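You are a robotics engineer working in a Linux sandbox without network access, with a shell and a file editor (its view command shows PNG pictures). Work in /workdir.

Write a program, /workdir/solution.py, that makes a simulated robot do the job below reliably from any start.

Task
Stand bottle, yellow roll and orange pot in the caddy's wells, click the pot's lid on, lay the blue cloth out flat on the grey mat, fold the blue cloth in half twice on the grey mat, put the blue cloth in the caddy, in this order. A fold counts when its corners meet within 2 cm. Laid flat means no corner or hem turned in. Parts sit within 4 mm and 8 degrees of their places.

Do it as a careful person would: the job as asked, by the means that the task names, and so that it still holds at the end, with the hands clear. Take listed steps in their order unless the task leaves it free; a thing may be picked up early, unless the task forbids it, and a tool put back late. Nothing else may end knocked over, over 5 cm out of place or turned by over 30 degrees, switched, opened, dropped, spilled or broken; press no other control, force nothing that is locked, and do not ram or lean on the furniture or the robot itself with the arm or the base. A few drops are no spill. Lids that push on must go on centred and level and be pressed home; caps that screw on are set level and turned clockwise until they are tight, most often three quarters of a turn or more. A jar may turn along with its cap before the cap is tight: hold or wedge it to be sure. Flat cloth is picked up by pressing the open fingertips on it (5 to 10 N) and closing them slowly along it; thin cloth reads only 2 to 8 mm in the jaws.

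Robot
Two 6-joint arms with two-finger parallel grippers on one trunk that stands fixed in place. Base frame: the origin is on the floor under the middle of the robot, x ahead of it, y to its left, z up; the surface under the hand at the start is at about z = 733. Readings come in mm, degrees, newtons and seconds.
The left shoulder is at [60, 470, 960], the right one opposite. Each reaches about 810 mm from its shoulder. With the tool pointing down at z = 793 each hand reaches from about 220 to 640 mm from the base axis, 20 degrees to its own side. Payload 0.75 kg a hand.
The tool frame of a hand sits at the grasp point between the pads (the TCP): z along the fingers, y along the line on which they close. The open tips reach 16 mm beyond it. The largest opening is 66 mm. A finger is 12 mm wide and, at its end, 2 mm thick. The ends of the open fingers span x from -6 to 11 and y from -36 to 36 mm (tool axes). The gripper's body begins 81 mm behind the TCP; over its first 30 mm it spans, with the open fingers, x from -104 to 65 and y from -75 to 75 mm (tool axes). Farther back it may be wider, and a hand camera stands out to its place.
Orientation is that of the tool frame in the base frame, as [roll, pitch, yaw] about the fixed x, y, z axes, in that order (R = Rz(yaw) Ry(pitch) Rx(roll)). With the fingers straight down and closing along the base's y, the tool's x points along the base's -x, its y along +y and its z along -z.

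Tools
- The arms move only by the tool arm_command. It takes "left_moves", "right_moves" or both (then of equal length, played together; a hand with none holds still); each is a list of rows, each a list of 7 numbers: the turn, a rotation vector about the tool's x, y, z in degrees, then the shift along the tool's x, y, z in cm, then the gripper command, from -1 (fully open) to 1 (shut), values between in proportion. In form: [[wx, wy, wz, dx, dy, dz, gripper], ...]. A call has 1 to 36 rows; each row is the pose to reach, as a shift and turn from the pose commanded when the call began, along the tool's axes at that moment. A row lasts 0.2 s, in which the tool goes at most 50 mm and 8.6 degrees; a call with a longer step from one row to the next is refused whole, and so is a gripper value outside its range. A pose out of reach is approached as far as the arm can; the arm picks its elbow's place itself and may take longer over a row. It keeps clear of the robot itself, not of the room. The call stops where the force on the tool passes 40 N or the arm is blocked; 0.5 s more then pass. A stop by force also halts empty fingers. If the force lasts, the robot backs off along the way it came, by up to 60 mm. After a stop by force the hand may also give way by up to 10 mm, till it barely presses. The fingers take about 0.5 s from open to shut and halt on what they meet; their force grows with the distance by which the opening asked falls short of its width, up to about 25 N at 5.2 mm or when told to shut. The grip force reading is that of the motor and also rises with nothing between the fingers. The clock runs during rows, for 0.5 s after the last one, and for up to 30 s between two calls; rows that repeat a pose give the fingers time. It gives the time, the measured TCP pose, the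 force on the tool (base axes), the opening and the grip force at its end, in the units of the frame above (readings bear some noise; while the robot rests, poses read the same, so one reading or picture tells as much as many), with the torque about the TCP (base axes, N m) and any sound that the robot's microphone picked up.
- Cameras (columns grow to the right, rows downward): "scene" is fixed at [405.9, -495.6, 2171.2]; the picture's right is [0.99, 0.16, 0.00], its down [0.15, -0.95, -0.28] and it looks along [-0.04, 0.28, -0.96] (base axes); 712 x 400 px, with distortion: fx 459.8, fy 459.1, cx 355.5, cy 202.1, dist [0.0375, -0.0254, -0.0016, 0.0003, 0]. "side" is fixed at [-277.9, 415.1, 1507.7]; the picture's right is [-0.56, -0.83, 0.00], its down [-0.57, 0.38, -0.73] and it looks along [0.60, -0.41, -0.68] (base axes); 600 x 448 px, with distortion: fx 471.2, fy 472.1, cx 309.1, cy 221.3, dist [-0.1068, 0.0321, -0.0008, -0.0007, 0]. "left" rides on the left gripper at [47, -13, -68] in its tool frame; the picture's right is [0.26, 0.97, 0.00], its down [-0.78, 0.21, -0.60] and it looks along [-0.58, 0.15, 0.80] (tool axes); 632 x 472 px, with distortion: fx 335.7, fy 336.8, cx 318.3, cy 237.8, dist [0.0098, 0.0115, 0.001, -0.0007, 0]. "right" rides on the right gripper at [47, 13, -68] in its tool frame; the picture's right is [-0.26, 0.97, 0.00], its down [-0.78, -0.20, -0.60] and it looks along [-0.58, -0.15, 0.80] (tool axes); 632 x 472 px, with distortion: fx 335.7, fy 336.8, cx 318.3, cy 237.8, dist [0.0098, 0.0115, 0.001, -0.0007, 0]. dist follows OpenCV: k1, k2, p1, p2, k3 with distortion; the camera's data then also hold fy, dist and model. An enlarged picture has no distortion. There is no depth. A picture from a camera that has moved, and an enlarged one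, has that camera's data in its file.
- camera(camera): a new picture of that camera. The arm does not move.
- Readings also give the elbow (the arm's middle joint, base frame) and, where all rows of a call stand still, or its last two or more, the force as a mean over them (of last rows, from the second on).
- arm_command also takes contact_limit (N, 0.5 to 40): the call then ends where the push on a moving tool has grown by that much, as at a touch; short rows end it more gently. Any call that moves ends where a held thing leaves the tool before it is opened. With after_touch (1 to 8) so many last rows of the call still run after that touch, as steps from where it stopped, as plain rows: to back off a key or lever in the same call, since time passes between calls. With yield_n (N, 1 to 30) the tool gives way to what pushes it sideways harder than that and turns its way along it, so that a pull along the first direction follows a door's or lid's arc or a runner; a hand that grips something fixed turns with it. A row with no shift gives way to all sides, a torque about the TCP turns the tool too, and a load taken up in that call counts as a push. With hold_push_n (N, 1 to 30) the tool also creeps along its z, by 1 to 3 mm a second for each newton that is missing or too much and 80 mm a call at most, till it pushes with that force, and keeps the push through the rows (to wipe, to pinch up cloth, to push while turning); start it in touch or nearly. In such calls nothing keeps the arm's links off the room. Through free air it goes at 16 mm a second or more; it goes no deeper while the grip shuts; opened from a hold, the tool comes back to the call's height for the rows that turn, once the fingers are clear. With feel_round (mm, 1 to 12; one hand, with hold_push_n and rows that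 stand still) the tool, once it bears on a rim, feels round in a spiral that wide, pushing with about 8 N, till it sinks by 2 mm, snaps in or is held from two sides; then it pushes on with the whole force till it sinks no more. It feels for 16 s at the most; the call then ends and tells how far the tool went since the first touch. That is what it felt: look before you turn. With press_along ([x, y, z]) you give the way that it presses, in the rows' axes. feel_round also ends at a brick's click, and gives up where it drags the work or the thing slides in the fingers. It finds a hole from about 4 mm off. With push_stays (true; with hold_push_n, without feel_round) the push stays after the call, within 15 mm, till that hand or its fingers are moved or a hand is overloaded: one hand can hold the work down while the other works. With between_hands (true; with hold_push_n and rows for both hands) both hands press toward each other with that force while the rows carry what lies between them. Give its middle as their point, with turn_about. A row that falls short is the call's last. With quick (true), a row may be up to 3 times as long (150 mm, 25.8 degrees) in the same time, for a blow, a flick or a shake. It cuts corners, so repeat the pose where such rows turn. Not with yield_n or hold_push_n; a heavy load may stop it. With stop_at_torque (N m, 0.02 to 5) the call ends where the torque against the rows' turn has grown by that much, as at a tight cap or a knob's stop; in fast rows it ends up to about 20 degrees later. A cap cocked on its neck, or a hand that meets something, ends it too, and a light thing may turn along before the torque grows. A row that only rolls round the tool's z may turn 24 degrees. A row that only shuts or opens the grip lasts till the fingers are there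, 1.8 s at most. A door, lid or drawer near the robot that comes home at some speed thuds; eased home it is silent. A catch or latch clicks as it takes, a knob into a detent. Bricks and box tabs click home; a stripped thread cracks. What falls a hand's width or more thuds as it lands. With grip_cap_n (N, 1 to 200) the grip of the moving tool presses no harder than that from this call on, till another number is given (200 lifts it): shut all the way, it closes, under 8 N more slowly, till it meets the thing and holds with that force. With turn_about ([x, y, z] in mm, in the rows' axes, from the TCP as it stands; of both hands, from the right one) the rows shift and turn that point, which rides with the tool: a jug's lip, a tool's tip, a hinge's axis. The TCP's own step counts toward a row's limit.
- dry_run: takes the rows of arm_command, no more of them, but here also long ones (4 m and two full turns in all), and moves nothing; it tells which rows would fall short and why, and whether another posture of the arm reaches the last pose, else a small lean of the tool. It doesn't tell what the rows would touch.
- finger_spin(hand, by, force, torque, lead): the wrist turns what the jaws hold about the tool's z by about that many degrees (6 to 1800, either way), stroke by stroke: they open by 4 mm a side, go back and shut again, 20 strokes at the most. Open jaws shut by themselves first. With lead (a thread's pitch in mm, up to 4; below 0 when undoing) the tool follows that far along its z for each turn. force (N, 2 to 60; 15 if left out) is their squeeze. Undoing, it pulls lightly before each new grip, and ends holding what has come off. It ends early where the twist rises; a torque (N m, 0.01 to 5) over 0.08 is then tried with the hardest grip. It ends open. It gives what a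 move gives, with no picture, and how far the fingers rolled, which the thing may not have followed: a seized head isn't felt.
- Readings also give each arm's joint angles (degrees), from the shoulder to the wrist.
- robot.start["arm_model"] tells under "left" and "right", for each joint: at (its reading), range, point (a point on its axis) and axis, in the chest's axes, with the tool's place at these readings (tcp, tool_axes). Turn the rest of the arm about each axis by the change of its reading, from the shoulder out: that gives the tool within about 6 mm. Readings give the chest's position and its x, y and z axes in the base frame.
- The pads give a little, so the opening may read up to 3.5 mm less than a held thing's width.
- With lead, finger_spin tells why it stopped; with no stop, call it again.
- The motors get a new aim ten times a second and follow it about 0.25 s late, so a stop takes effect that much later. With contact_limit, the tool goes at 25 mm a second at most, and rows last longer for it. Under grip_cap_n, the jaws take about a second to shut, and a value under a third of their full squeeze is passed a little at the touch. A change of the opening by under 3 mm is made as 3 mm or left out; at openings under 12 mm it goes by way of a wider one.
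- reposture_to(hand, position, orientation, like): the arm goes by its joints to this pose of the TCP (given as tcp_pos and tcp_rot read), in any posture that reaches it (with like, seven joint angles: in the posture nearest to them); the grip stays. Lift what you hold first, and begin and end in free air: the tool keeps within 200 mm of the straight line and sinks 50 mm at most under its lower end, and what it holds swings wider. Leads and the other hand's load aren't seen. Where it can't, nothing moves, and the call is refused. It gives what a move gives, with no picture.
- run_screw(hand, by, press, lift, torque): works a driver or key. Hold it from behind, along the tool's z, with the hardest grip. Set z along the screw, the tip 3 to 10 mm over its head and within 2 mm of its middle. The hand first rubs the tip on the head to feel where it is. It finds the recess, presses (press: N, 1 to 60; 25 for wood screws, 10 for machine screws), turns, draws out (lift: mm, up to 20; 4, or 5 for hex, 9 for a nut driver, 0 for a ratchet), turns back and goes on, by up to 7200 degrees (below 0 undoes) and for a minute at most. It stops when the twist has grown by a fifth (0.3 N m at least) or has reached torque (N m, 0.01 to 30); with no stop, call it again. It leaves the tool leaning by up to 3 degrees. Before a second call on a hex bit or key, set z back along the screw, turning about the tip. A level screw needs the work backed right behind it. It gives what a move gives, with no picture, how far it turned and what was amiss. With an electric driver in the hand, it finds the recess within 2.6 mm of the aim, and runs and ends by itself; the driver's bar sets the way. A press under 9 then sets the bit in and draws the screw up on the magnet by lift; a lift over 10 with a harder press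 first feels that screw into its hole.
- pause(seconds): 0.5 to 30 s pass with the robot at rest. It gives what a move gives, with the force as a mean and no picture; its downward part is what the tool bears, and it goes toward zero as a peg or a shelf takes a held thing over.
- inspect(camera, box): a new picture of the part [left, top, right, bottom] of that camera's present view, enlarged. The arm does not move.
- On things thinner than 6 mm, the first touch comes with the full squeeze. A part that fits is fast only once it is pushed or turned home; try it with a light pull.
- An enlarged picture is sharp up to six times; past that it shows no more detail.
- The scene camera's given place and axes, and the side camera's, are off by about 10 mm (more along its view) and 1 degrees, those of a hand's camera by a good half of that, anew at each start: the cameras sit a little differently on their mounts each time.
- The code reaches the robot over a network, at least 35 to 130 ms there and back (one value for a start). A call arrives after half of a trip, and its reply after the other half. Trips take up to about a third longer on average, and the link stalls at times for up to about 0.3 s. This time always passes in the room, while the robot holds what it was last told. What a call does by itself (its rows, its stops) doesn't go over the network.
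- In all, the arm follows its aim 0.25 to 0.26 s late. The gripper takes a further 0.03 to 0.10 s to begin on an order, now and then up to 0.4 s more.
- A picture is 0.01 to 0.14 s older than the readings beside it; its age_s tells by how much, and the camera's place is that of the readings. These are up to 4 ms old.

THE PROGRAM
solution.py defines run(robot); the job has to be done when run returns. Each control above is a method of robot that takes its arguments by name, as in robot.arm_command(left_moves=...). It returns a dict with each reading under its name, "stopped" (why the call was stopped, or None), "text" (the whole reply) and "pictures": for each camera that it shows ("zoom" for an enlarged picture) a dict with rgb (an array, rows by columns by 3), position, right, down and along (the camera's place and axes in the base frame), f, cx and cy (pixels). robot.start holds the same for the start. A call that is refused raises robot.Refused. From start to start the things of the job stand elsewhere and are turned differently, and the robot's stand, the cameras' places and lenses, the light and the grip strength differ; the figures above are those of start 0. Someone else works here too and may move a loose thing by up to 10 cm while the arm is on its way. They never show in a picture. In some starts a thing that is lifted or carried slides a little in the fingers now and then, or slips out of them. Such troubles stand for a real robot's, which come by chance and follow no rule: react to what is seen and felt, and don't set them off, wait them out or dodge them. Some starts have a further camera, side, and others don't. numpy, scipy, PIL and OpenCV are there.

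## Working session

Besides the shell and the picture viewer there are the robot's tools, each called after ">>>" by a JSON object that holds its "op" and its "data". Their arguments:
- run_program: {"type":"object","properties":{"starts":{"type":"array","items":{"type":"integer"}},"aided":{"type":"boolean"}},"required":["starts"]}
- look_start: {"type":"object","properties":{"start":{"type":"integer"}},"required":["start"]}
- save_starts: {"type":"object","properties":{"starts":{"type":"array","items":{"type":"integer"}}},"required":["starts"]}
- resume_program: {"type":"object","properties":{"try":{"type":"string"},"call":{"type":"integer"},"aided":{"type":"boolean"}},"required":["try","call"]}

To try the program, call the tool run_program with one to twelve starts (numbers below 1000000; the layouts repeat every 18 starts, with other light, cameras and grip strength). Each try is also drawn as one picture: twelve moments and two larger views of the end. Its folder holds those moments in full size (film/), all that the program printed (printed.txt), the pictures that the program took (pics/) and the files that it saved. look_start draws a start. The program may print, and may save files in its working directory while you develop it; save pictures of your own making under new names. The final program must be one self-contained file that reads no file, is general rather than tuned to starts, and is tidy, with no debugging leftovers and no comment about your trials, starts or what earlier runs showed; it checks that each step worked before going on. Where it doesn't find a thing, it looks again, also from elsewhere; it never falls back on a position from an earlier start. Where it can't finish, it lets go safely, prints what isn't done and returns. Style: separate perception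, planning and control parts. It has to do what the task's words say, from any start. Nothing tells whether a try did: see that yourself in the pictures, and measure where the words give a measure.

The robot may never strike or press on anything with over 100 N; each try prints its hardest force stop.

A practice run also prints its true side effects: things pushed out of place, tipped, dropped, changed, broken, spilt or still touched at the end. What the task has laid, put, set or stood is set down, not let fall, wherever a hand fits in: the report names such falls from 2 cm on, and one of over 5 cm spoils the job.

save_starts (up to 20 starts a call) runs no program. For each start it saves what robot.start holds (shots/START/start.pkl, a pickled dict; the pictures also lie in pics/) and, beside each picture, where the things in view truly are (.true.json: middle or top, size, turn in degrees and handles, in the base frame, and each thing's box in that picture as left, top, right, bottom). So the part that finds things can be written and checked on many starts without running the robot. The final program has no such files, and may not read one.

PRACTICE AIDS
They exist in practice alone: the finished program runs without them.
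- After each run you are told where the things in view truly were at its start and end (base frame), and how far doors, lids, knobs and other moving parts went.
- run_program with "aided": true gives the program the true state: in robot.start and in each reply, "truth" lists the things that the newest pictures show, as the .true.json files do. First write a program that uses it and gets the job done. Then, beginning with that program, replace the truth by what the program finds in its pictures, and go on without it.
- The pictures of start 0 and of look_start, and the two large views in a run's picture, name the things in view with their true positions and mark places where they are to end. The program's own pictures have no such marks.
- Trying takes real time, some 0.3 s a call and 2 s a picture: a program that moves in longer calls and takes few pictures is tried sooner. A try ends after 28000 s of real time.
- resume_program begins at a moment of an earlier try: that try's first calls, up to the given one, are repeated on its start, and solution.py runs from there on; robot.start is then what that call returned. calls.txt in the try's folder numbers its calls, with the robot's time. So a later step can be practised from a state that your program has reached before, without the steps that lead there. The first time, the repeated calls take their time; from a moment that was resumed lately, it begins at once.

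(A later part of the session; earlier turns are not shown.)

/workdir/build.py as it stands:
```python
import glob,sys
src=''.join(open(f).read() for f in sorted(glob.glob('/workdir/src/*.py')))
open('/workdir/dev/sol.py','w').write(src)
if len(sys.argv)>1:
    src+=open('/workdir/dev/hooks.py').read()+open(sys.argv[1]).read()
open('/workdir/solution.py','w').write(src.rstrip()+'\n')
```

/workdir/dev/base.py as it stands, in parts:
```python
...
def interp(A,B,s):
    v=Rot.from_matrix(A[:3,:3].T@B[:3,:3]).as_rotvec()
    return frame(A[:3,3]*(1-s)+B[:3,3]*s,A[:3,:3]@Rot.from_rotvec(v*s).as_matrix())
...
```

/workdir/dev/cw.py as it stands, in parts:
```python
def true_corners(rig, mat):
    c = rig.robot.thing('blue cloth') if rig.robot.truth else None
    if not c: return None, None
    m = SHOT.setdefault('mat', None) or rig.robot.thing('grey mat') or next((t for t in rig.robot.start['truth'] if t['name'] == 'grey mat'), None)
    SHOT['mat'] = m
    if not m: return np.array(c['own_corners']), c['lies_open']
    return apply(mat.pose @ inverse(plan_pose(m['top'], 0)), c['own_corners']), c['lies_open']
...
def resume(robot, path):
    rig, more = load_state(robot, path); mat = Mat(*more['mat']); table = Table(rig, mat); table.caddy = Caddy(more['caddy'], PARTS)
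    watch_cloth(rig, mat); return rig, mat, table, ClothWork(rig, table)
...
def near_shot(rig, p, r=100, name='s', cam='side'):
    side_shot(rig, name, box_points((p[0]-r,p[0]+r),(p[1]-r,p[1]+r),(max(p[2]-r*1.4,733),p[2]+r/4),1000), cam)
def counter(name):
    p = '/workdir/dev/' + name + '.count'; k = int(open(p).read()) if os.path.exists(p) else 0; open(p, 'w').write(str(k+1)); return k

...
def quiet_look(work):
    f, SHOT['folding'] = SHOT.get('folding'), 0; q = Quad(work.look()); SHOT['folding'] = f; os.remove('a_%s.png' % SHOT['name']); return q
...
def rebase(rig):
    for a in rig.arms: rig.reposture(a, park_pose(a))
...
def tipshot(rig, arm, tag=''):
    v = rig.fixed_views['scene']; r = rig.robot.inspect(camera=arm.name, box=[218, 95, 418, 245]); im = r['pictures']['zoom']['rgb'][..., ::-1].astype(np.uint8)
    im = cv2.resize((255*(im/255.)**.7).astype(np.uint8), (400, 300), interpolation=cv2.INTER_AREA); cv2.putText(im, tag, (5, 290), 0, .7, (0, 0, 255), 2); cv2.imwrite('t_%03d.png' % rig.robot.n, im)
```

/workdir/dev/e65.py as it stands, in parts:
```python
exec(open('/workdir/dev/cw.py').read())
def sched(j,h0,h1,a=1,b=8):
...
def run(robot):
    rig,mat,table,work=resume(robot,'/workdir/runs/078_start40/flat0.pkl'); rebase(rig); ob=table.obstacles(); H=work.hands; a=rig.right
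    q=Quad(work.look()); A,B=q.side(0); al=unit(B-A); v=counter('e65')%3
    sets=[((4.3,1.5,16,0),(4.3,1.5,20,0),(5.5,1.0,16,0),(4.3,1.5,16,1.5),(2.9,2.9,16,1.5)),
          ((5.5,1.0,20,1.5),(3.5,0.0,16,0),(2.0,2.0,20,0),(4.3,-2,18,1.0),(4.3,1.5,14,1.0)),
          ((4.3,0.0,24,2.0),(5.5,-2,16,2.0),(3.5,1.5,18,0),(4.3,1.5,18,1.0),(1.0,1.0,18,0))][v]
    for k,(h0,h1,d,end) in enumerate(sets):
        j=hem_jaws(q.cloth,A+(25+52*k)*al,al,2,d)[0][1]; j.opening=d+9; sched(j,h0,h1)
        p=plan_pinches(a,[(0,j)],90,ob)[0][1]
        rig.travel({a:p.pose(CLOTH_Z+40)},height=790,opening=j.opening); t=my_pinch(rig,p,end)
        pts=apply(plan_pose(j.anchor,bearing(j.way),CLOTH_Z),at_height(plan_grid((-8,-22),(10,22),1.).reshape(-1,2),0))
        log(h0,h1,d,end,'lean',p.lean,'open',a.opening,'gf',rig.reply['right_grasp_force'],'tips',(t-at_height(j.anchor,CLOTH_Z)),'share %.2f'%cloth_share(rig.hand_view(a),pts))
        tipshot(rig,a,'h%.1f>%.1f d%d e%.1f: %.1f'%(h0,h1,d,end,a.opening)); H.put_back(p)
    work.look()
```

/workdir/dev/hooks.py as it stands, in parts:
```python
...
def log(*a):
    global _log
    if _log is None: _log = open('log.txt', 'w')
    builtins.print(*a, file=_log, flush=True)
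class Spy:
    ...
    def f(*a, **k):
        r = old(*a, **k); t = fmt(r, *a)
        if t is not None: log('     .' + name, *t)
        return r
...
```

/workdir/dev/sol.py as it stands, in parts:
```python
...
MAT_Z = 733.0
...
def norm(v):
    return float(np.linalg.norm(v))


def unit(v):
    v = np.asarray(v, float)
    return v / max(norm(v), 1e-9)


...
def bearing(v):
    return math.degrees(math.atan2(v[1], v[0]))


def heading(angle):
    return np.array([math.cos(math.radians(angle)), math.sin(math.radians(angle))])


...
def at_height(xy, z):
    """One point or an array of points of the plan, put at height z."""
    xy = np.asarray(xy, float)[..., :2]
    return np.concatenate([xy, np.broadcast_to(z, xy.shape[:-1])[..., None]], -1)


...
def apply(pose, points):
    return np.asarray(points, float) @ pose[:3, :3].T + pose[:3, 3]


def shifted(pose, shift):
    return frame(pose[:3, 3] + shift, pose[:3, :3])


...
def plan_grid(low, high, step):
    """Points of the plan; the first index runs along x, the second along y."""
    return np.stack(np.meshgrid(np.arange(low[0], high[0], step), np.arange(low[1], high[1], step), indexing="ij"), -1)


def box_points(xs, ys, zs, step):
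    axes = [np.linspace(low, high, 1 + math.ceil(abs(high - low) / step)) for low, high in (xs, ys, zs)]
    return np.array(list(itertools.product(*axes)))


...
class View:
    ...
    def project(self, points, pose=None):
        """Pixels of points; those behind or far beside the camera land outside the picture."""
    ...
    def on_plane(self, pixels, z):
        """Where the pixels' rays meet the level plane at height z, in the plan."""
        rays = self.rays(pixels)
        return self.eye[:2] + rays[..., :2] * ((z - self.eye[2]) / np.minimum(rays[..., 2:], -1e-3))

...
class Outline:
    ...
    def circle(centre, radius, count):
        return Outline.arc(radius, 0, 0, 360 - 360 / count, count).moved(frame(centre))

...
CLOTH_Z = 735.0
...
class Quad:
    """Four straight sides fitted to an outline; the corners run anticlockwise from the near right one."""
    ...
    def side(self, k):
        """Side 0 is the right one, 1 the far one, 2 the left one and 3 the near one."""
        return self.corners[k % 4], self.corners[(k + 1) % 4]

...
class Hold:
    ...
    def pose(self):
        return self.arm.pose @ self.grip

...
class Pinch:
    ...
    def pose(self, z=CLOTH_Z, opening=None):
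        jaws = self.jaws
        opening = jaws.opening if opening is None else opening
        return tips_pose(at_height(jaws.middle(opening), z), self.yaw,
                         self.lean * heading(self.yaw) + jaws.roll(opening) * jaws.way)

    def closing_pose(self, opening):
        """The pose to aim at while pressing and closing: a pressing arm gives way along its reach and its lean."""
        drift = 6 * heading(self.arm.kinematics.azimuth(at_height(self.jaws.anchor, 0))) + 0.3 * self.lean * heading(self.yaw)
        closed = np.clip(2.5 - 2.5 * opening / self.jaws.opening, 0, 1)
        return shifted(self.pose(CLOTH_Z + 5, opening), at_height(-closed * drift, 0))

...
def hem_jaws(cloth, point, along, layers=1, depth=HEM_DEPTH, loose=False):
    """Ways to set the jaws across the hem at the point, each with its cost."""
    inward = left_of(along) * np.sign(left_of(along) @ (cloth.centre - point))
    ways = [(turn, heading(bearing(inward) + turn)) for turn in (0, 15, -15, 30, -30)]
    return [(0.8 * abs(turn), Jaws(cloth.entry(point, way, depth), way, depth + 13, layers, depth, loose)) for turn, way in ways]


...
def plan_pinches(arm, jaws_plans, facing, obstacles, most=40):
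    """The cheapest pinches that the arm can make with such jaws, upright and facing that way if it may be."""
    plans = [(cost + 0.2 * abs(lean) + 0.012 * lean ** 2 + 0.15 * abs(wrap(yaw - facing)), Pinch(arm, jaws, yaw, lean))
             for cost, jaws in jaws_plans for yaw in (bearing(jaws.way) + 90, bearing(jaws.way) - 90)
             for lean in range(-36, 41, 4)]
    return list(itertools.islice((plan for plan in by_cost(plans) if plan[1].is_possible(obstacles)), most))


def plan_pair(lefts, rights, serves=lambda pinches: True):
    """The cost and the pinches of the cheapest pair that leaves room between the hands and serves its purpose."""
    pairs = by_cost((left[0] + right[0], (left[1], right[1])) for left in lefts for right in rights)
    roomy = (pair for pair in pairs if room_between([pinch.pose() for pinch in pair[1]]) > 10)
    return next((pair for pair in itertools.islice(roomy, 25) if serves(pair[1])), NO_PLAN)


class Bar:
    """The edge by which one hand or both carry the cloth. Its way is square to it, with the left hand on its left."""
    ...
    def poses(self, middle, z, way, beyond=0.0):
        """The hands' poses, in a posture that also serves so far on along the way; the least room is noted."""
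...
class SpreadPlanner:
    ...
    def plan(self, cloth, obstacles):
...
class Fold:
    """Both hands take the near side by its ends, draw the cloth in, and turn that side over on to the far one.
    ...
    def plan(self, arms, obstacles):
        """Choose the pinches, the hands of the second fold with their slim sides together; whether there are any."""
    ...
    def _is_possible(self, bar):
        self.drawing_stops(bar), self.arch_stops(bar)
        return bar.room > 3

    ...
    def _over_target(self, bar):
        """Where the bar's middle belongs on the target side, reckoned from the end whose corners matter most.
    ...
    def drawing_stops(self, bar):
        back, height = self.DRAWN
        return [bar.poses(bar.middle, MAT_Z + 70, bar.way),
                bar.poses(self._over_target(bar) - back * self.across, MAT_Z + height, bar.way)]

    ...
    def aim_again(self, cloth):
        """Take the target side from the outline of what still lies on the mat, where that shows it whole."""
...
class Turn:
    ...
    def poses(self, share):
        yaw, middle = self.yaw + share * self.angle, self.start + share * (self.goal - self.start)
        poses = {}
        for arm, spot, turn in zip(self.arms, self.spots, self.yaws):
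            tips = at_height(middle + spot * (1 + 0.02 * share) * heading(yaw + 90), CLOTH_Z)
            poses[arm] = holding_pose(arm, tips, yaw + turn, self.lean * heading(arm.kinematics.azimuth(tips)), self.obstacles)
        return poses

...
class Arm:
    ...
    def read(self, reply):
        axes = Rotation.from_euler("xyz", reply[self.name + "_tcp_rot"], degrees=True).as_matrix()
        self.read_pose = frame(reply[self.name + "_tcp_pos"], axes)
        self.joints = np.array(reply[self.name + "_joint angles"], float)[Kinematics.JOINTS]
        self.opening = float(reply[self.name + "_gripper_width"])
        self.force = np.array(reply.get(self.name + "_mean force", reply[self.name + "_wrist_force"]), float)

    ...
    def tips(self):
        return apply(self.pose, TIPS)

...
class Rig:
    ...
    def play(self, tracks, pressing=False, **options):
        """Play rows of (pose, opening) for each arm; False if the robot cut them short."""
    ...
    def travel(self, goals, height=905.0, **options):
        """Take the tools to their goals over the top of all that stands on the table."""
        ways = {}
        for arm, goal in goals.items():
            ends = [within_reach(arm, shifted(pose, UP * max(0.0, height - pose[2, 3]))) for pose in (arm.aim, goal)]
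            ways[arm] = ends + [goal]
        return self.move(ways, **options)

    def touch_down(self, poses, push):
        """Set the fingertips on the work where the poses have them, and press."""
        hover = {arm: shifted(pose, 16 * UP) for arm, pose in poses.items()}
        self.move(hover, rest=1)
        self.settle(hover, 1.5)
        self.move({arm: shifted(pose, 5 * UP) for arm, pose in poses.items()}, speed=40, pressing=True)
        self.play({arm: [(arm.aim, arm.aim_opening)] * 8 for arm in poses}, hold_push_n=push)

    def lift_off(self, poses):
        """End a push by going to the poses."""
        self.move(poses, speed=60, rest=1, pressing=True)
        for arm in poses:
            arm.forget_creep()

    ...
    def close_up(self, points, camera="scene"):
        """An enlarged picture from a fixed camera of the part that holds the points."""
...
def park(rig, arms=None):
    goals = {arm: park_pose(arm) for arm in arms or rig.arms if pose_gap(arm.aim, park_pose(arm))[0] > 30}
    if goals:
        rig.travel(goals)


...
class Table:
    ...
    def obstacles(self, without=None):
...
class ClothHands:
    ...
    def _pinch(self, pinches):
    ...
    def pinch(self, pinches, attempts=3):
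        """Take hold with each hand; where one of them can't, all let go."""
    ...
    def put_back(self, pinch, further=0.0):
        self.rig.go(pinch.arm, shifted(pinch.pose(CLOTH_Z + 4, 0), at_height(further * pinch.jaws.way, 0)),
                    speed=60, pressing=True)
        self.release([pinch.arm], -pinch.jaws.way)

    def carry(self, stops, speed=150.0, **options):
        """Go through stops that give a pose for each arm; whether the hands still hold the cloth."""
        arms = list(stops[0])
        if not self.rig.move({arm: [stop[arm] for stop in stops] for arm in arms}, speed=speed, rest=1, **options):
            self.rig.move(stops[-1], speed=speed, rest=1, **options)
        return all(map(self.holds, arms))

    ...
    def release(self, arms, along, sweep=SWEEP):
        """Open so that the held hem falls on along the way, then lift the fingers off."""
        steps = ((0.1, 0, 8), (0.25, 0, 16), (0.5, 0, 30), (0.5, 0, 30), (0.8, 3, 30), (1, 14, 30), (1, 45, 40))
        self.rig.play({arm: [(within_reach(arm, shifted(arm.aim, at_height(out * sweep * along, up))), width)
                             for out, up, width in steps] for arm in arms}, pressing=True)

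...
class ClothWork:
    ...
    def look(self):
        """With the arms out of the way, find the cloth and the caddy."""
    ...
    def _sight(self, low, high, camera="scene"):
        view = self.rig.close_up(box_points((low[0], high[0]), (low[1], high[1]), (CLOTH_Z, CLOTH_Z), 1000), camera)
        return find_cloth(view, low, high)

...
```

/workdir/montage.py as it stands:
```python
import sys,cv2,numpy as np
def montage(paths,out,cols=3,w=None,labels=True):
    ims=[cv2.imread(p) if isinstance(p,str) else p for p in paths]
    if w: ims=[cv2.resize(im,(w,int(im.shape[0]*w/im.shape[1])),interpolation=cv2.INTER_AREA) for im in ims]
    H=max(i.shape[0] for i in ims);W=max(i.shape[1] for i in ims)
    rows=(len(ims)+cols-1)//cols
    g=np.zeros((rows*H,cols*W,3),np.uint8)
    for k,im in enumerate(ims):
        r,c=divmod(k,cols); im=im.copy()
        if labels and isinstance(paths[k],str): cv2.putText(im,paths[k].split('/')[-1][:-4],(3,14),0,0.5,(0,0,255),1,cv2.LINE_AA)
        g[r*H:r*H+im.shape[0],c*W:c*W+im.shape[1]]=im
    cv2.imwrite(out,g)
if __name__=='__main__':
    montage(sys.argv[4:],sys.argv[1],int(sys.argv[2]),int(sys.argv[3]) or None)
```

View /workdir/pics/m.png

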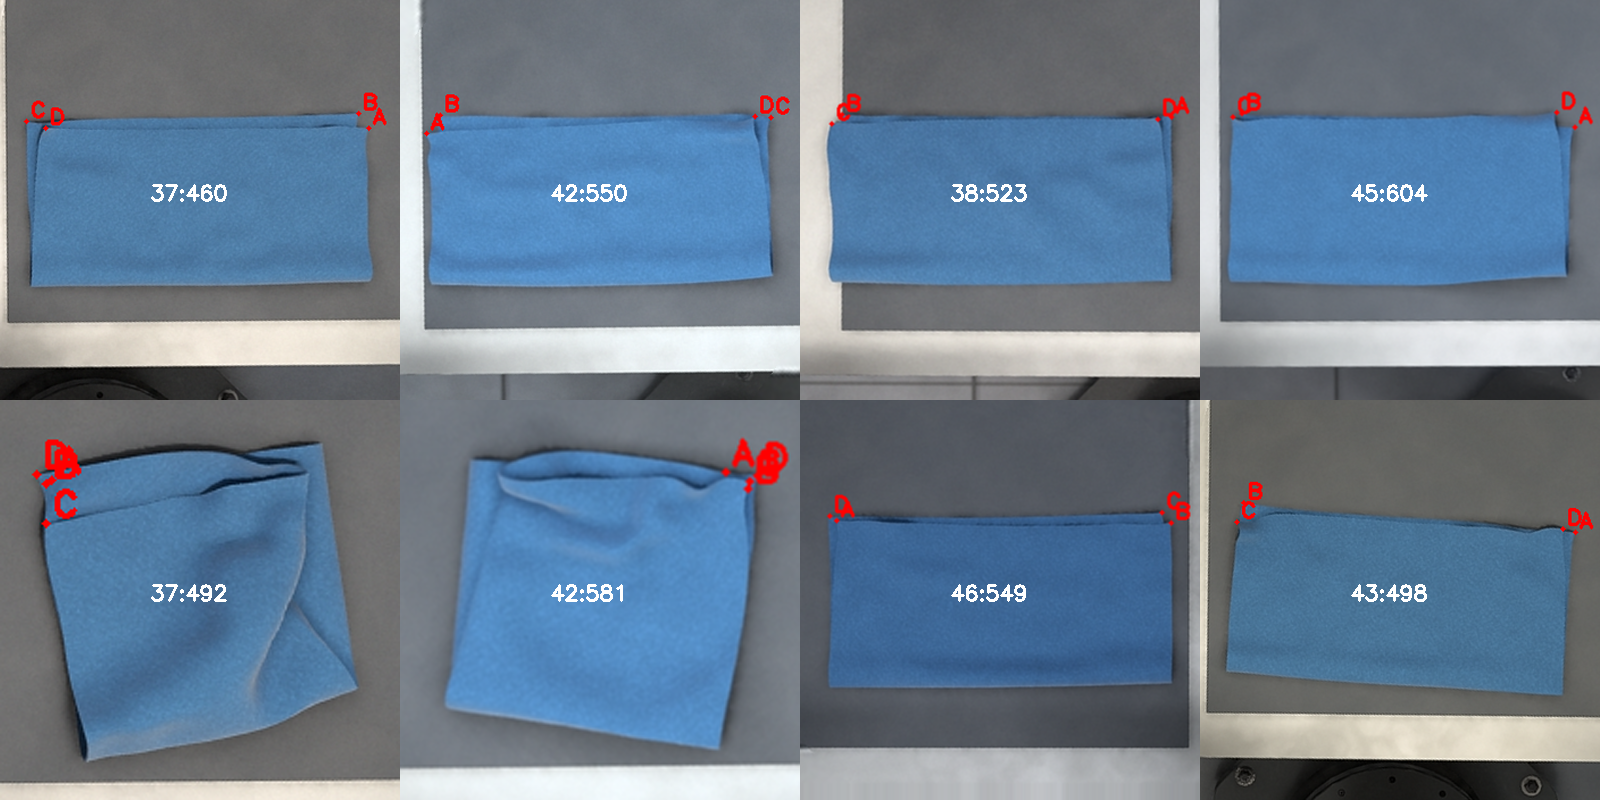

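```bash
cd /workdir; cat > dev/e66.py <<'E'
exec(open('/workdir/dev/cw.py').read())
def plan_shot(rig,mat,lo,hi,tag):
    v=rig.close_up(box_points((lo[0],hi[0]),(lo[1],hi[1]),(735,735),1000)); P=plan_grid(lo,hi,.6); px=v.project(at_height(P,738)).astype(np.float32)
    im=np.ascontiguousarray(cv2.remap(v.rgb,px[...,0],px[...,1],cv2.INTER_CUBIC)[::-1,::-1,::-1]).clip(0,255).astype(np.uint8)
    C=true_corners(rig,mat)[0]
    for q in C:
        q=v.on_plane(v.project(q),738); cv2.circle(im,(int((hi[1]-q[1])/.6),int((hi[0]-q[0])/.6)),2,(0,0,255),-1)
    cv2.putText(im,tag,(5,im.shape[0]-8),0,.6,(0,0,255),2); cv2.imwrite('t_%03d.png'%rig.robot.n,im); return C
def run(robot):
    rig,mat,table,work=resume(robot,'/workdir/runs/078_start40/flat0.pkl'); rebase(rig); ob=table.obstacles(); H=work.hands
    Fold.DEPTHS[2]=22.
    q=Quad(work.look()); f=Fold(q,2,1,mat)
    along=unit(f.source[1]-f.source[0]); ch=[]
    for end,(arm,corner,inward) in enumerate(zip(rig.arms,f.source,(along,-along))):
        jaws=hem_jaws(q.cloth,corner+(17 if end==1 else 11)*inward,inward,2,22.,end==1)
        ch.append([(c+(0.05*p.lean**2 if end==1 else 0),p) for c,p in plan_pinches(arm,jaws,bearing(inward)+180,ob)])
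    ps=f.pinches=plan_pair(*ch,lambda ps:f._is_possible(Bar(ps,ob)))[1]
    if not H.pinch(ps): return
    for p in ps: tipshot(rig,p.arm,'%s %.1f'%(p.arm.name[0],p.arm.opening))
    bar=Bar(ps,ob); H.carry(f.drawing_stops(bar),speed=90)
    around = np.concatenate([f.target + 50 * f.across, f.target - 75 * f.across]); f.aim_again(work._sight(around.min(0) - 35, around.max(0) + 35)); log(f.target)
    base=((98, 96), (64, 63), (42, 34), (20, 11))
    for k,(arch) in enumerate((((138,114),)+base, ((191,92),(160,112),(138,114))+base, ((191,92),(160,120),(132,122),(92,102),(58,66),(38,34),(20,11)))):
        if k:
            H.carry([bar.poses(f._over_target(bar)-b*f.across,MAT_Z+h,f.way) for b,h in ((64,63),(98,100),(138,125),(208,140))],speed=100,pressing=True)
            f.aim_again(work._sight(around.min(0) - 35, around.max(0) + 35)); log(f.target)
        H.carry([bar.poses(f._over_target(bar)-b*f.across,MAT_Z+h,f.way) for b,h in arch],speed=100,pressing=True)
        c=f.target.mean(0); C=plan_shot(rig,mat,c-(180,110),c+(40,110),'v%d'%k); log(k,C.round().astype(int).tolist(),[a.tips.round() for a in rig.arms])
        near_shot(rig,at_height(c-(80,0),760),110,'s')
    H.release(rig.arms,heading(f.way)); park(rig); C=plan_shot(rig,mat,c-(180,110),c+(40,110),'end'); log(C.round().astype(int).tolist())
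E
python3 build.py dev/e66.py
```

```text
(no output)
```

>>> {"op": "resume_program", "data": {"try": "078_start40", "call": 528, "aided": true}}

```text
start 40: the program ran to its end; ended at 685 s after 38 calls; force stops 0; side effects: none; picture: runs/087_start40/film.png
truly, at the start (base frame, mm): caddy middle [445.0, -421.0, 745.0], turned 124.0 degrees; small cleaner bottle middle [378.0, 152.0, 782.0], turned -74.0 degrees; bag roll middle [413.0, 332.0, 772.0], turned -99.0 degrees; shard pot middle [305.0, 357.0, 760.0], turned 19.0 degrees; shard pot lid middle [272.0, 181.0, 743.0], turned -93.0 degrees; blue cloth middle [563.0, 232.0, 749.0], its own corners [[578.0, 329.0, 731.0], [577.0, 238.0, 731.0], [502.0, 91.0, 734.0], [646.0, 225.0, 732.0]], 27% lying open; grey mat top [425.0, -71.0, 733.0], turned -90.0 degrees; caddy top [474.0, -402.0, 734.0], turned 124.0 degrees
truly, at the end (base frame, mm): caddy middle [445.0, -421.0, 745.0], turned 124.0 degrees; small cleaner bottle middle [403.0, -535.0, 786.0], turned -1.0 degrees; bag roll middle [320.0, -411.0, 776.0], turned -117.0 degrees; shard pot middle [360.0, -471.0, 764.0], turned -17.0 degrees; shard pot lid middle [360.0, -471.0, 801.0], turned -71.0 degrees; blue cloth middle [338.0, -31.0, 739.0], its own corners [[275.0, 43.0, 741.0], [408.0, -113.0, 734.0], [415.0, -110.0, 739.0], [413.0, -108.0, 743.0]], 27% lying open; grey mat top [425.0, -71.0, 733.0], turned -90.0 degrees; caddy top [474.0, -401.0, 734.0], turned 124.0 degrees
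```

```bash
cd /workdir; d=$(ls -d runs/*/ | tail -1); cat $d/log.txt | cut -c1-200; python3 montage.py pics/m.png 3 450 $d/t_*.png $d/a_*s.png
```

```text
LOOK 493 0.51 spread 0.51 diam 331
     ._pinch l2 y86 l-20 -> 1.9 [ 1. -7. 15.] r2 y-93 l-4 -> 1.9 [ 2. -2. 11.]
     .cloth_share 0.11
LOOK 509 0.37 spread 0.19 diam 193
[[461.8  51. ]
 [430.6 -93.8]]
0 [[322, 64, 743], [435, -93, 734], [441, -91, 741], [407, -84, 762]] [array([435.,  38., 741.]), array([411., -70., 745.])]
LOOK 514 0.35 spread 0.16 diam 177
[[ 435.9   43.8]
 [ 422.1 -102.2]]
1 [[295, 47, 743], [423, -107, 734], [430, -104, 740], [397, -96, 763]] [array([411.,  35., 741.]), array([400., -81., 746.])]
LOOK 519 0.36 spread 0.15 diam 172
[[ 426.7   36.3]
 [ 416.2 -109.3]]
2 [[278, 44, 739], [416, -110, 734], [422, -107, 741], [391, -104, 763]] [array([401.,  28., 741.]), array([393., -89., 746.])]
[[281, 46, 741], [415, -109, 734], [422, -106, 739], [420, -104, 743]]
```

View /workdir/pics/m.png

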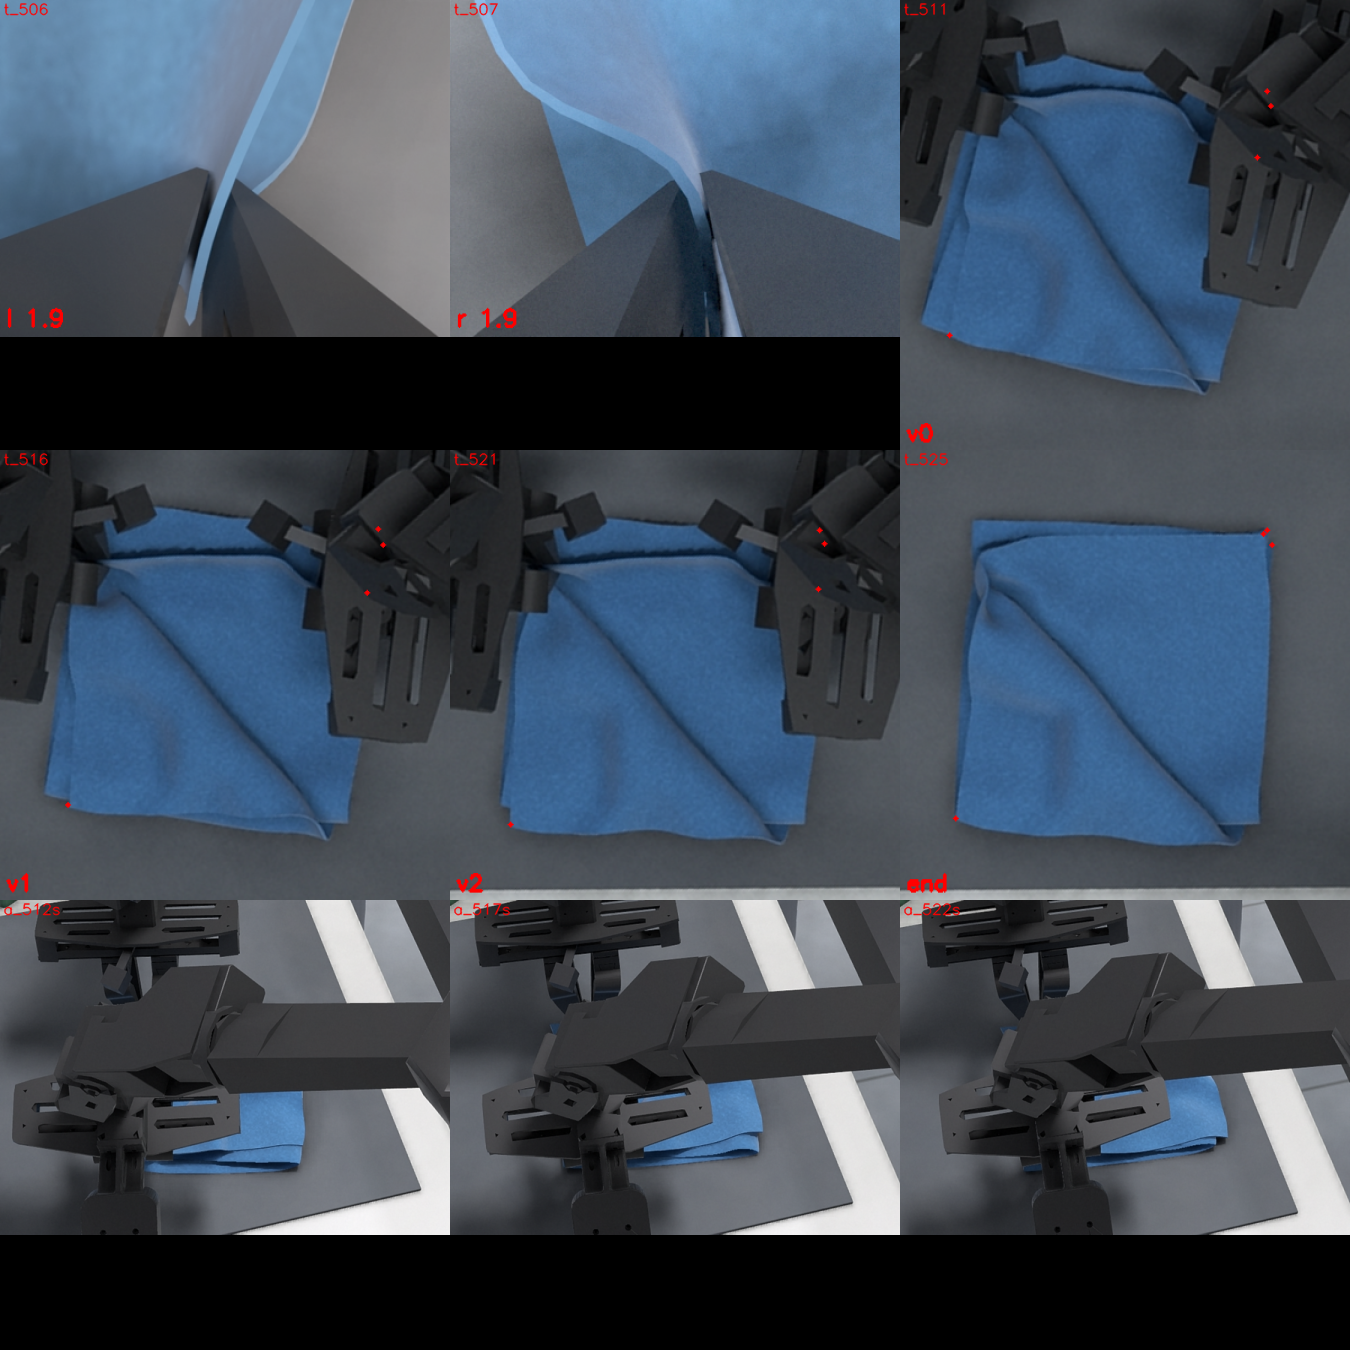

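```bash
cd /workdir; cat > dev/e67.py <<'E'
exec(open('/workdir/dev/cw.py').read())
def run(robot):
    rig,mat,table,work=resume(robot,'/workdir/runs/078_start40/flat0.pkl'); rebase(rig); ob=table.obstacles(); H=work.hands; a=rig.right
    q=Quad(work.look()); f=Fold(q,2,1,mat); al=unit(f.source[0]-f.source[1])
    j=hem_jaws(q.cloth,f.source[1]+17*al,al,2,22.,True)[0][1]
    p=plan_pinches(a,[(0,j)],bearing(al)+180,ob)[0][1]; log(p.yaw,p.lean,j.anchor,j.way)
    def show(tag):
        tipshot(rig,a,'%s %.1f'%(tag,a.opening)); rig.robot.camera(camera='scene'); C=true_corners(rig,mat)[0]
        fs=[apply(a.pose,[1.1,s*(a.opening/2+1),16]) for s in (1,-1)]; fs.sort(key=lambda x:x[0])
        log(tag,a.opening,'outer',fs[0],'inner',fs[1],'F',a.force,C[[0,3]].round().astype(int).tolist())
    rig.travel({a:p.pose(CLOTH_Z+40)},height=880,opening=j.opening); rig.touch_down({a:p.pose()},8.); show('down')
    ws=np.linspace(a.opening,0,10)
    for part in (ws[1:4],ws[4:5],ws[5:6],ws[6:7],ws[7:8],ws[8:]):
        rig.play({a:[(p.closing_pose(w),w) for w in part]},hold_push_n=8.); show('c')
    rig.lift_off({a:p.pose(CLOTH_Z+32,0)}); show('up')
E
python3 build.py dev/e67.py
```

```text
(no output)
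```

>>> {"op": "resume_program", "data": {"try": "078_start40", "call": 528, "aided": true}}

```text
start 40: the program ran to its end; ended at 654 s after 35 calls; force stops 0; side effects: sk cloth is still touched; picture: runs/088_start40/film.png
truly, at the start (base frame, mm): caddy middle [445.0, -421.0, 745.0], turned 124.0 degrees; small cleaner bottle middle [378.0, 152.0, 782.0], turned -74.0 degrees; bag roll middle [413.0, 332.0, 772.0], turned -99.0 degrees; shard pot middle [305.0, 357.0, 760.0], turned 19.0 degrees; shard pot lid middle [272.0, 181.0, 743.0], turned -93.0 degrees; blue cloth middle [563.0, 232.0, 749.0], its own corners [[578.0, 329.0, 731.0], [577.0, 238.0, 731.0], [502.0, 91.0, 734.0], [646.0, 225.0, 732.0]], 27% lying open; grey mat top [425.0, -71.0, 733.0], turned -90.0 degrees; caddy top [474.0, -402.0, 734.0], turned 124.0 degrees
truly, at the end (base frame, mm): caddy middle [445.0, -421.0, 745.0], turned 124.0 degrees; small cleaner bottle middle [403.0, -535.0, 786.0], turned -1.0 degrees; bag roll middle [320.0, -411.0, 776.0], turned -117.0 degrees; shard pot middle [360.0, -471.0, 764.0], turned -17.0 degrees; shard pot lid middle [360.0, -471.0, 801.0], turned -71.0 degrees; blue cloth middle [439.0, -11.0, 736.0], its own corners [[314.0, -69.0, 734.0], [578.0, -91.0, 734.0], [580.0, -88.0, 739.0], [308.0, -71.0, 761.0]], 49% lying open; grey mat top [425.0, -71.0, 733.0], turned -90.0 degrees; caddy top [474.0, -401.0, 734.0], turned 124.0 degrees
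```

```bash
cd /workdir; d=$(ls -d runs/*/ | tail -1); cat $d/log.txt | cut -c1-200; python3 montage.py pics/m.png 4 380 $d/t_*.png
```

```text
LOOK 493 0.51 spread 0.51 diam 331
-93.53477628422941 0 [318.9 -52.2] [ 1.  -0.1]
down 35.0 outer [284.6 -48.  732.2] inner [321.4 -50.3 735.2] F [-1.3 -2.2  8.1] [[295, -67, 734], [299, -69, 737]]
c 21.7 outer [292.3 -47.8 732.5] inner [315.8 -49.  735.3] F [-0.3  2.7  6.5] [[291, -66, 734], [295, -67, 736]]
c 19.0 outer [294.8 -47.8 732.4] inner [315.6 -48.9 735.3] F [-1.5  0.7  7.6] [[293, -66, 734], [296, -67, 736]]
c 15.6 outer [296.6 -47.6 732.4] inner [313.9 -48.6 735.4] F [-3.6 -0.5 10.2] [[294, -66, 734], [297, -67, 736]]
c 11.0 outer [304.4 -48.4 732.3] inner [317.  -49.2 735.1] F [-0.5  0.   8.8] [[302, -66, 734], [304, -67, 736]]
c 8.0 outer [309.7 -48.4 733.7] inner [319.4 -49.1 736. ] F [0.  1.8 3.3] [[308, -66, 734], [307, -66, 738]]
c 6.1 outer [314.1 -46.7 733.4] inner [321.9 -47.2 735.3] F [-3.5 -4.  13.6] [[316, -62, 734], [310, -61, 749]]
up 1.9 outer [317.7 -53.5 744.6] inner [321.5 -53.7 745.5] F [ 0.1  0.3 -2.4] [[321, -66, 734], [315, -68, 761]]
```

View /workdir/pics/m.png

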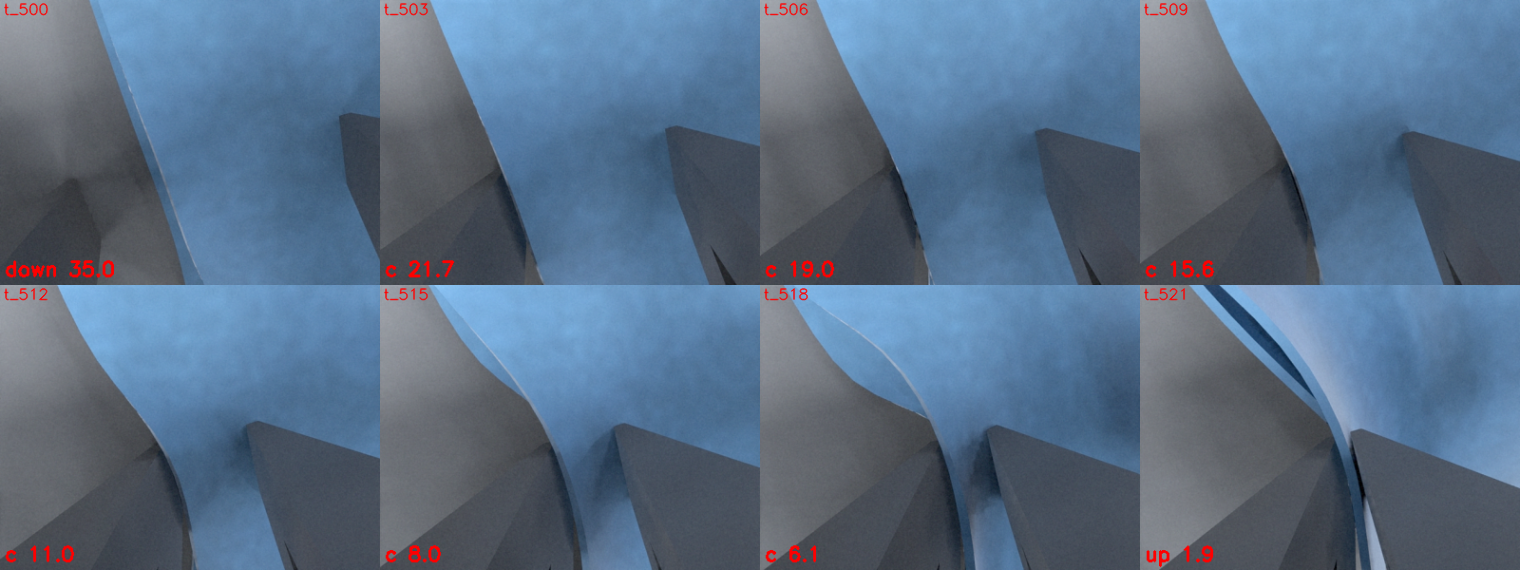

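```bash
cd /workdir; cat > dev/e68.py <<'E'
exec(open('/workdir/dev/cw.py').read())
def sched(j,h0,h1,a=1,b=8):
    j.roll=lambda w:min(13.0,math.degrees(math.atan2(np.interp(j.depth-w,(a,b),(h0,h1)),w+2)))
def run(robot):
    rig,mat,table,work=resume(robot,'/workdir/runs/078_start40/flat0.pkl'); rebase(rig); ob=table.obstacles(); H=work.hands; a=rig.right
    v=counter('e68')%2
    sets=[((1.45,1.45,22),(1.45,1.45,16),(2.5,0,22),(1.45,1.45,30)),((2.5,-1,18),(1.45,1.45,26),(0.7,0.7,22),(2.5,0,30))][v]
    for k,(h0,h1,d) in enumerate(sets):
        q=quiet_look(work)
        if k==0:
            A,B=q.side(3)[::-1]; al=unit(B-A); pt=A+17*al; face=bearing(al)+180
        else:
            A,B=q.side(0); al=unit(B-A); pt=A+(20+65*k)*al; face=90
        j=hem_jaws(q.cloth,pt,al,2,d)[0][1]; sched(j,h0,h1)
        p=plan_pinches(a,[(0,j)],face,ob)[0][1]
        def show(tag):
            tipshot(rig,a,'h%.1f>%.1f d%d %s %.1f'%(h0,h1,d,tag,a.opening)); rig.robot.camera(camera='scene'); C=true_corners(rig,mat)[0]
            fs=[apply(a.pose,[1.1,s*(a.opening/2+1),16])-at_height(j.anchor,733) for s in (1,-1)]; fs=sorted([np.array([x[:2]@j.way,x[2]]) for x in fs],key=lambda x:x[0])
            log(h0,h1,d,tag,a.opening,'outer',fs[0],'inner',fs[1],*([C[[0,3]].round().astype(int).tolist()] if k==0 else []))
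        rig.travel({a:p.pose(CLOTH_Z+40)},height=880,opening=j.opening); rig.touch_down({a:p.pose()},8.)
        ws=np.linspace(a.opening,0,int(a.opening/3.3)+1)[1:]
        rig.play({a:[(p.closing_pose(w),w) for w in ws[ws>d-11]]},hold_push_n=8.); show('mid')
        for _ in range(2):
            if rig.play({a:[(p.closing_pose(w),w) for w in ws[ws<=d-11]]},hold_push_n=8.): break
        rig.lift_off({a:shifted(p.pose(CLOTH_Z+42,0),at_height(22*p.jaws.way,0))}); show('up'); H.put_back(p)
    work.look()
E
python3 build.py dev/e68.py; rm -f dev/e68.count
```

```text
(no output)
```

>>> {"op": "resume_program", "data": {"try": "078_start40", "call": 528, "aided": true}}

```text
start 40: the program ran to its end; ended at 737 s after 84 calls; force stops 0; side effects: none; picture: runs/089_start40/film.png
truly, at the start (base frame, mm): caddy middle [445.0, -421.0, 745.0], turned 124.0 degrees; small cleaner bottle middle [378.0, 152.0, 782.0], turned -74.0 degrees; bag roll middle [413.0, 332.0, 772.0], turned -99.0 degrees; shard pot middle [305.0, 357.0, 760.0], turned 19.0 degrees; shard pot lid middle [272.0, 181.0, 743.0], turned -93.0 degrees; blue cloth middle [563.0, 232.0, 749.0], its own corners [[578.0, 329.0, 731.0], [577.0, 238.0, 731.0], [502.0, 91.0, 734.0], [646.0, 225.0, 732.0]], 27% lying open; grey mat top [425.0, -71.0, 733.0], turned -90.0 degrees; caddy top [474.0, -402.0, 734.0], turned 124.0 degrees
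truly, at the end (base frame, mm): caddy middle [445.0, -421.0, 745.0], turned 124.0 degrees; small cleaner bottle middle [403.0, -535.0, 786.0], turned -1.0 degrees; bag roll middle [320.0, -411.0, 776.0], turned -117.0 degrees; shard pot middle [360.0, -471.0, 764.0], turned -17.0 degrees; shard pot lid middle [360.0, -471.0, 801.0], turned -71.0 degrees; blue cloth middle [436.0, -14.0, 736.0], its own corners [[294.0, -86.0, 734.0], [578.0, -85.0, 734.0], [580.0, -83.0, 735.0], [296.0, -83.0, 746.0]], 51% lying open; grey mat top [425.0, -71.0, 733.0], turned -90.0 degrees; caddy top [474.0, -401.0, 734.0], turned 124.0 degrees
```

>>> {"op": "resume_program", "data": {"try": "078_start40", "call": 528, "aided": true}}

```text
start 40: the program ran to its end; ended at 740 s after 86 calls; force stops 0; side effects: none; picture: runs/090_start40/film.png
truly, at the start (base frame, mm): caddy middle [445.0, -421.0, 745.0], turned 124.0 degrees; small cleaner bottle middle [378.0, 152.0, 782.0], turned -74.0 degrees; bag roll middle [413.0, 332.0, 772.0], turned -99.0 degrees; shard pot middle [305.0, 357.0, 760.0], turned 19.0 degrees; shard pot lid middle [272.0, 181.0, 743.0], turned -93.0 degrees; blue cloth middle [563.0, 232.0, 749.0], its own corners [[578.0, 329.0, 731.0], [577.0, 238.0, 731.0], [502.0, 91.0, 734.0], [646.0, 225.0, 732.0]], 27% lying open; grey mat top [425.0, -71.0, 733.0], turned -90.0 degrees; caddy top [474.0, -402.0, 734.0], turned 124.0 degrees
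truly, at the end (base frame, mm): caddy middle [445.0, -421.0, 745.0], turned 124.0 degrees; small cleaner bottle middle [403.0, -535.0, 786.0], turned -1.0 degrees; bag roll middle [320.0, -411.0, 776.0], turned -117.0 degrees; shard pot middle [360.0, -471.0, 764.0], turned -17.0 degrees; shard pot lid middle [360.0, -471.0, 801.0], turned -71.0 degrees; blue cloth middle [433.0, -13.0, 736.0], its own corners [[291.0, -84.0, 734.0], [571.0, -86.0, 735.0], [574.0, -84.0, 740.0], [297.0, -86.0, 736.0]], 50% lying open; grey mat top [425.0, -71.0, 733.0], turned -90.0 degrees; caddy top [474.0, -401.0, 734.0], turned 124.0 degrees
```

```bash
cd /workdir; D=$(ls -d runs/*/ | tail -2); for d in $D; do grep -v LOOK $d/log.txt | cut -c1-200; done; python3 montage.py pics/m.png 4 330 $(for d in $D; do ls $d/t_*.png; done)
```

```text
1.45 1.45 22 mid 12.9 outer [-17.6   0.5] inner [-2.8  1.9] [[301, -64, 733], [301, -62, 741]]
1.45 1.45 22 up 1.9 outer [18.1 20.2] inner [21.9 21.1] [[305, -77, 734], [334, -67, 771]]
1.45 1.45 16 mid 8.7 outer [-7.1  0.4] inner [3.4 2.4]
1.45 1.45 16 up 2.3 outer [15.6 22.2] inner [19.8 23.1]
   [text] 538 ['stopped in row 6 (right hand): the held thing left the tool; the commanded pose is now the measured one']
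2.5 0 22 mid 13.3 outer [-13.5   1.5] inner [1.8 2.5]
2.5 0 22 up 1.9 outer [14.2 31.3] inner [18.1 31.3]
1.45 1.45 30 mid 19.4 outer [-21.1   1.1] inner [0.2 2.9]
1.45 1.45 30 up 4.6 outer [18.2 15.5] inner [24.6 17. ]
2.5 -1 18 mid 11.4 outer [-14.7   2.7] inner [-1.4  2.1] [[303, -63, 740], [301, -62, 744]]
2.5 -1 18 up 2.3 outer [21.9 29.1] inner [25.8 27.2] [[331, -65, 764], [342, -72, 773]]
1.45 1.45 26 mid 15.2 outer [-15.4   0.1] inner [1.7 1.8]
1.45 1.45 26 up 2.3 outer [19.8 24.4] inner [24.  25.4]
   [text] 540 ['stopped in row 6 (right hand): the held thing left the tool; the commanded pose is now the measured one']
0.7 0.7 22 mid 13.3 outer [-16.5   1.3] inner [-1.2  2.3]
0.7 0.7 22 up 1.5 outer [17.4 27.4] inner [20.8 28.2]
2.5 0 30 mid 19.8 outer [-23.    2.6] inner [-1.2  3. ]
2.5 0 30 up 2.7 outer [19.7 27.3] inner [24.4 27.3]
```

View /workdir/pics/m.png

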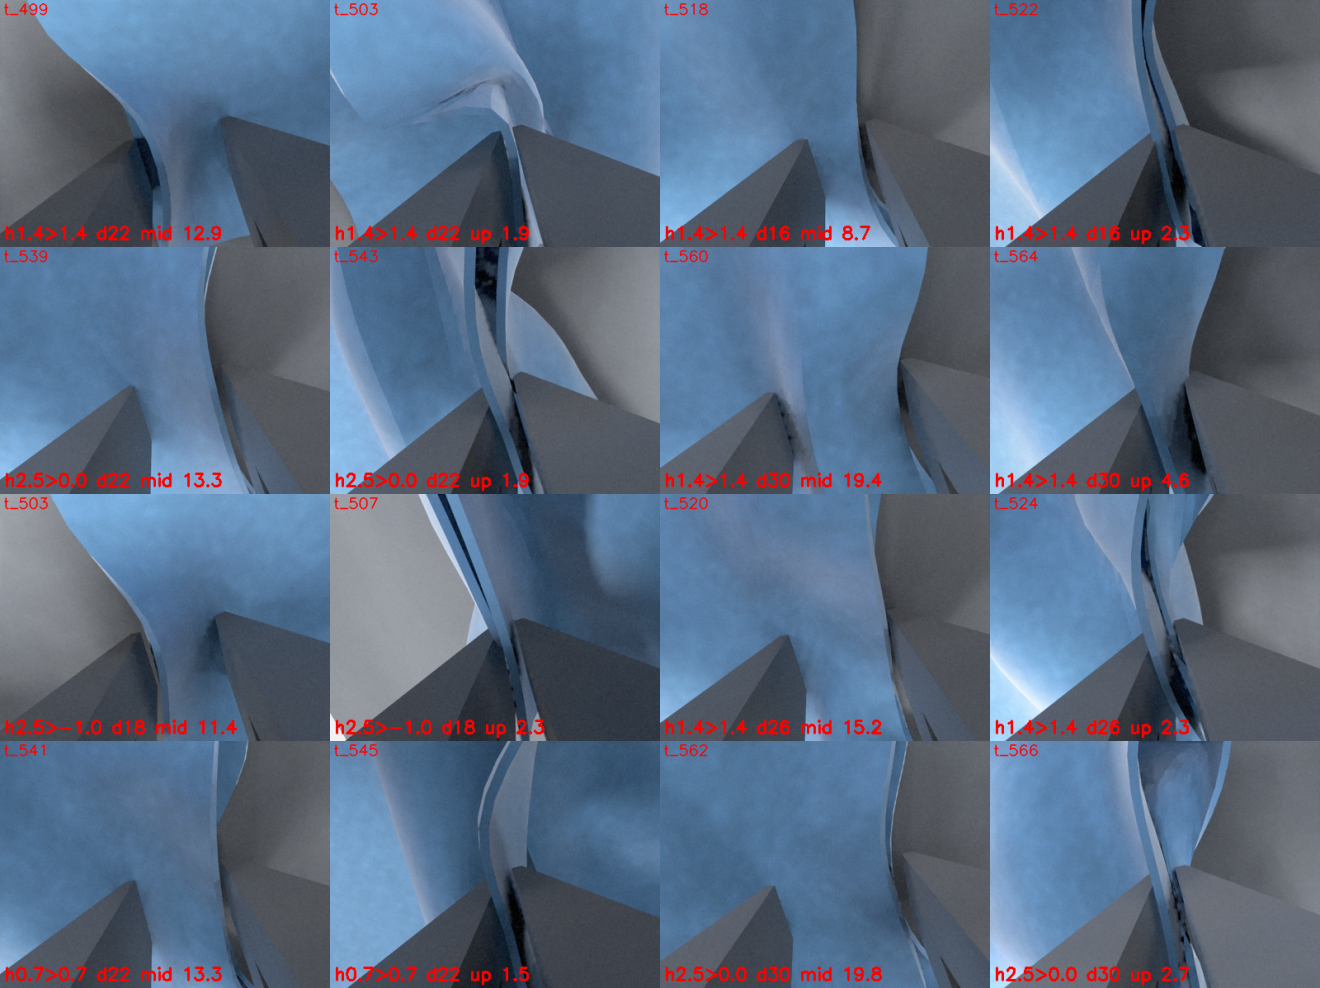

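```bash
cd /workdir; cat > dev/e69.py <<'E'
exec(open('/workdir/dev/cw.py').read())
def sched(j,h0,a,b,ang):
    j.roll=lambda w:float(np.interp(j.depth-w,(a,b),(math.degrees(math.atan2(h0,max(w,j.depth-a)+2)),ang)))
def run(robot):
    rig,mat,table,work=resume(robot,'/workdir/runs/078_start40/flat0.pkl'); rebase(rig); ob=table.obstacles(); H=work.hands
    v=counter('e69')%2
    sets=[((2.2,2,8,-8,14),(2.2,2,8,-8,18),(2.2,2,8,-16,18),(2.2,1,6,-8,11),(2.2,2,8,-16,24),(1.45,13,14,13,14)),
          ((2.2,0,6,-12,14),(3.0,3,9,-12,16),(1.45,2,8,0,14),(2.2,4,10,-12,20),(2.2,0,8,-20,14),(1.45,13,14,13,14))][v]
    for k,(h0,a_,b_,ang,d) in enumerate(sets):
        q=quiet_look(work); C0=true_corners(rig,mat)[0]; Fold.DEPTHS[1]=d
        f=Fold(q,1,1,mat); f.plan(rig.arms,ob); ps=f.pinches
        for p in ps: sched(p.jaws,h0,a_,b_,ang)
        ix=[np.linalg.norm(C0[:,:2]-c,axis=1).argmin() for c in f.source]
        rig.travel({p.arm:p.pose(CLOTH_Z+40) for p in ps},height=880,opening=ps[0].jaws.opening); H._pinch(ps)
        bar=Bar(ps,ob); H.carry([bar.poses(bar.middle+15*f.across,MAT_Z+40,bar.way)],speed=90)
        rig.robot.camera(camera='scene'); C=true_corners(rig,mat)[0]
        log((h0,a_,b_,ang,d),'before z',C0[ix,2],'hem %.0f'%norm(C0[ix[0]]-C0[ix[1]]),'open',[p.arm.opening for p in ps],'corner-tips',[(C[i]-p.arm.tips).round().tolist() for i,p in zip(ix,ps)])
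        tipshot(rig,ps[1].arm,'%s'%((h0,a_,b_,ang,d),))
        H.carry([bar.poses(bar.middle,MAT_Z+6,bar.way)],speed=60,pressing=True); H.release(rig.arms,-f.across)
    work.look(); log(true_corners(rig,mat)[0])
E
python3 build.py dev/e69.py; rm -f dev/e69.count
```

```text
(no output)
```

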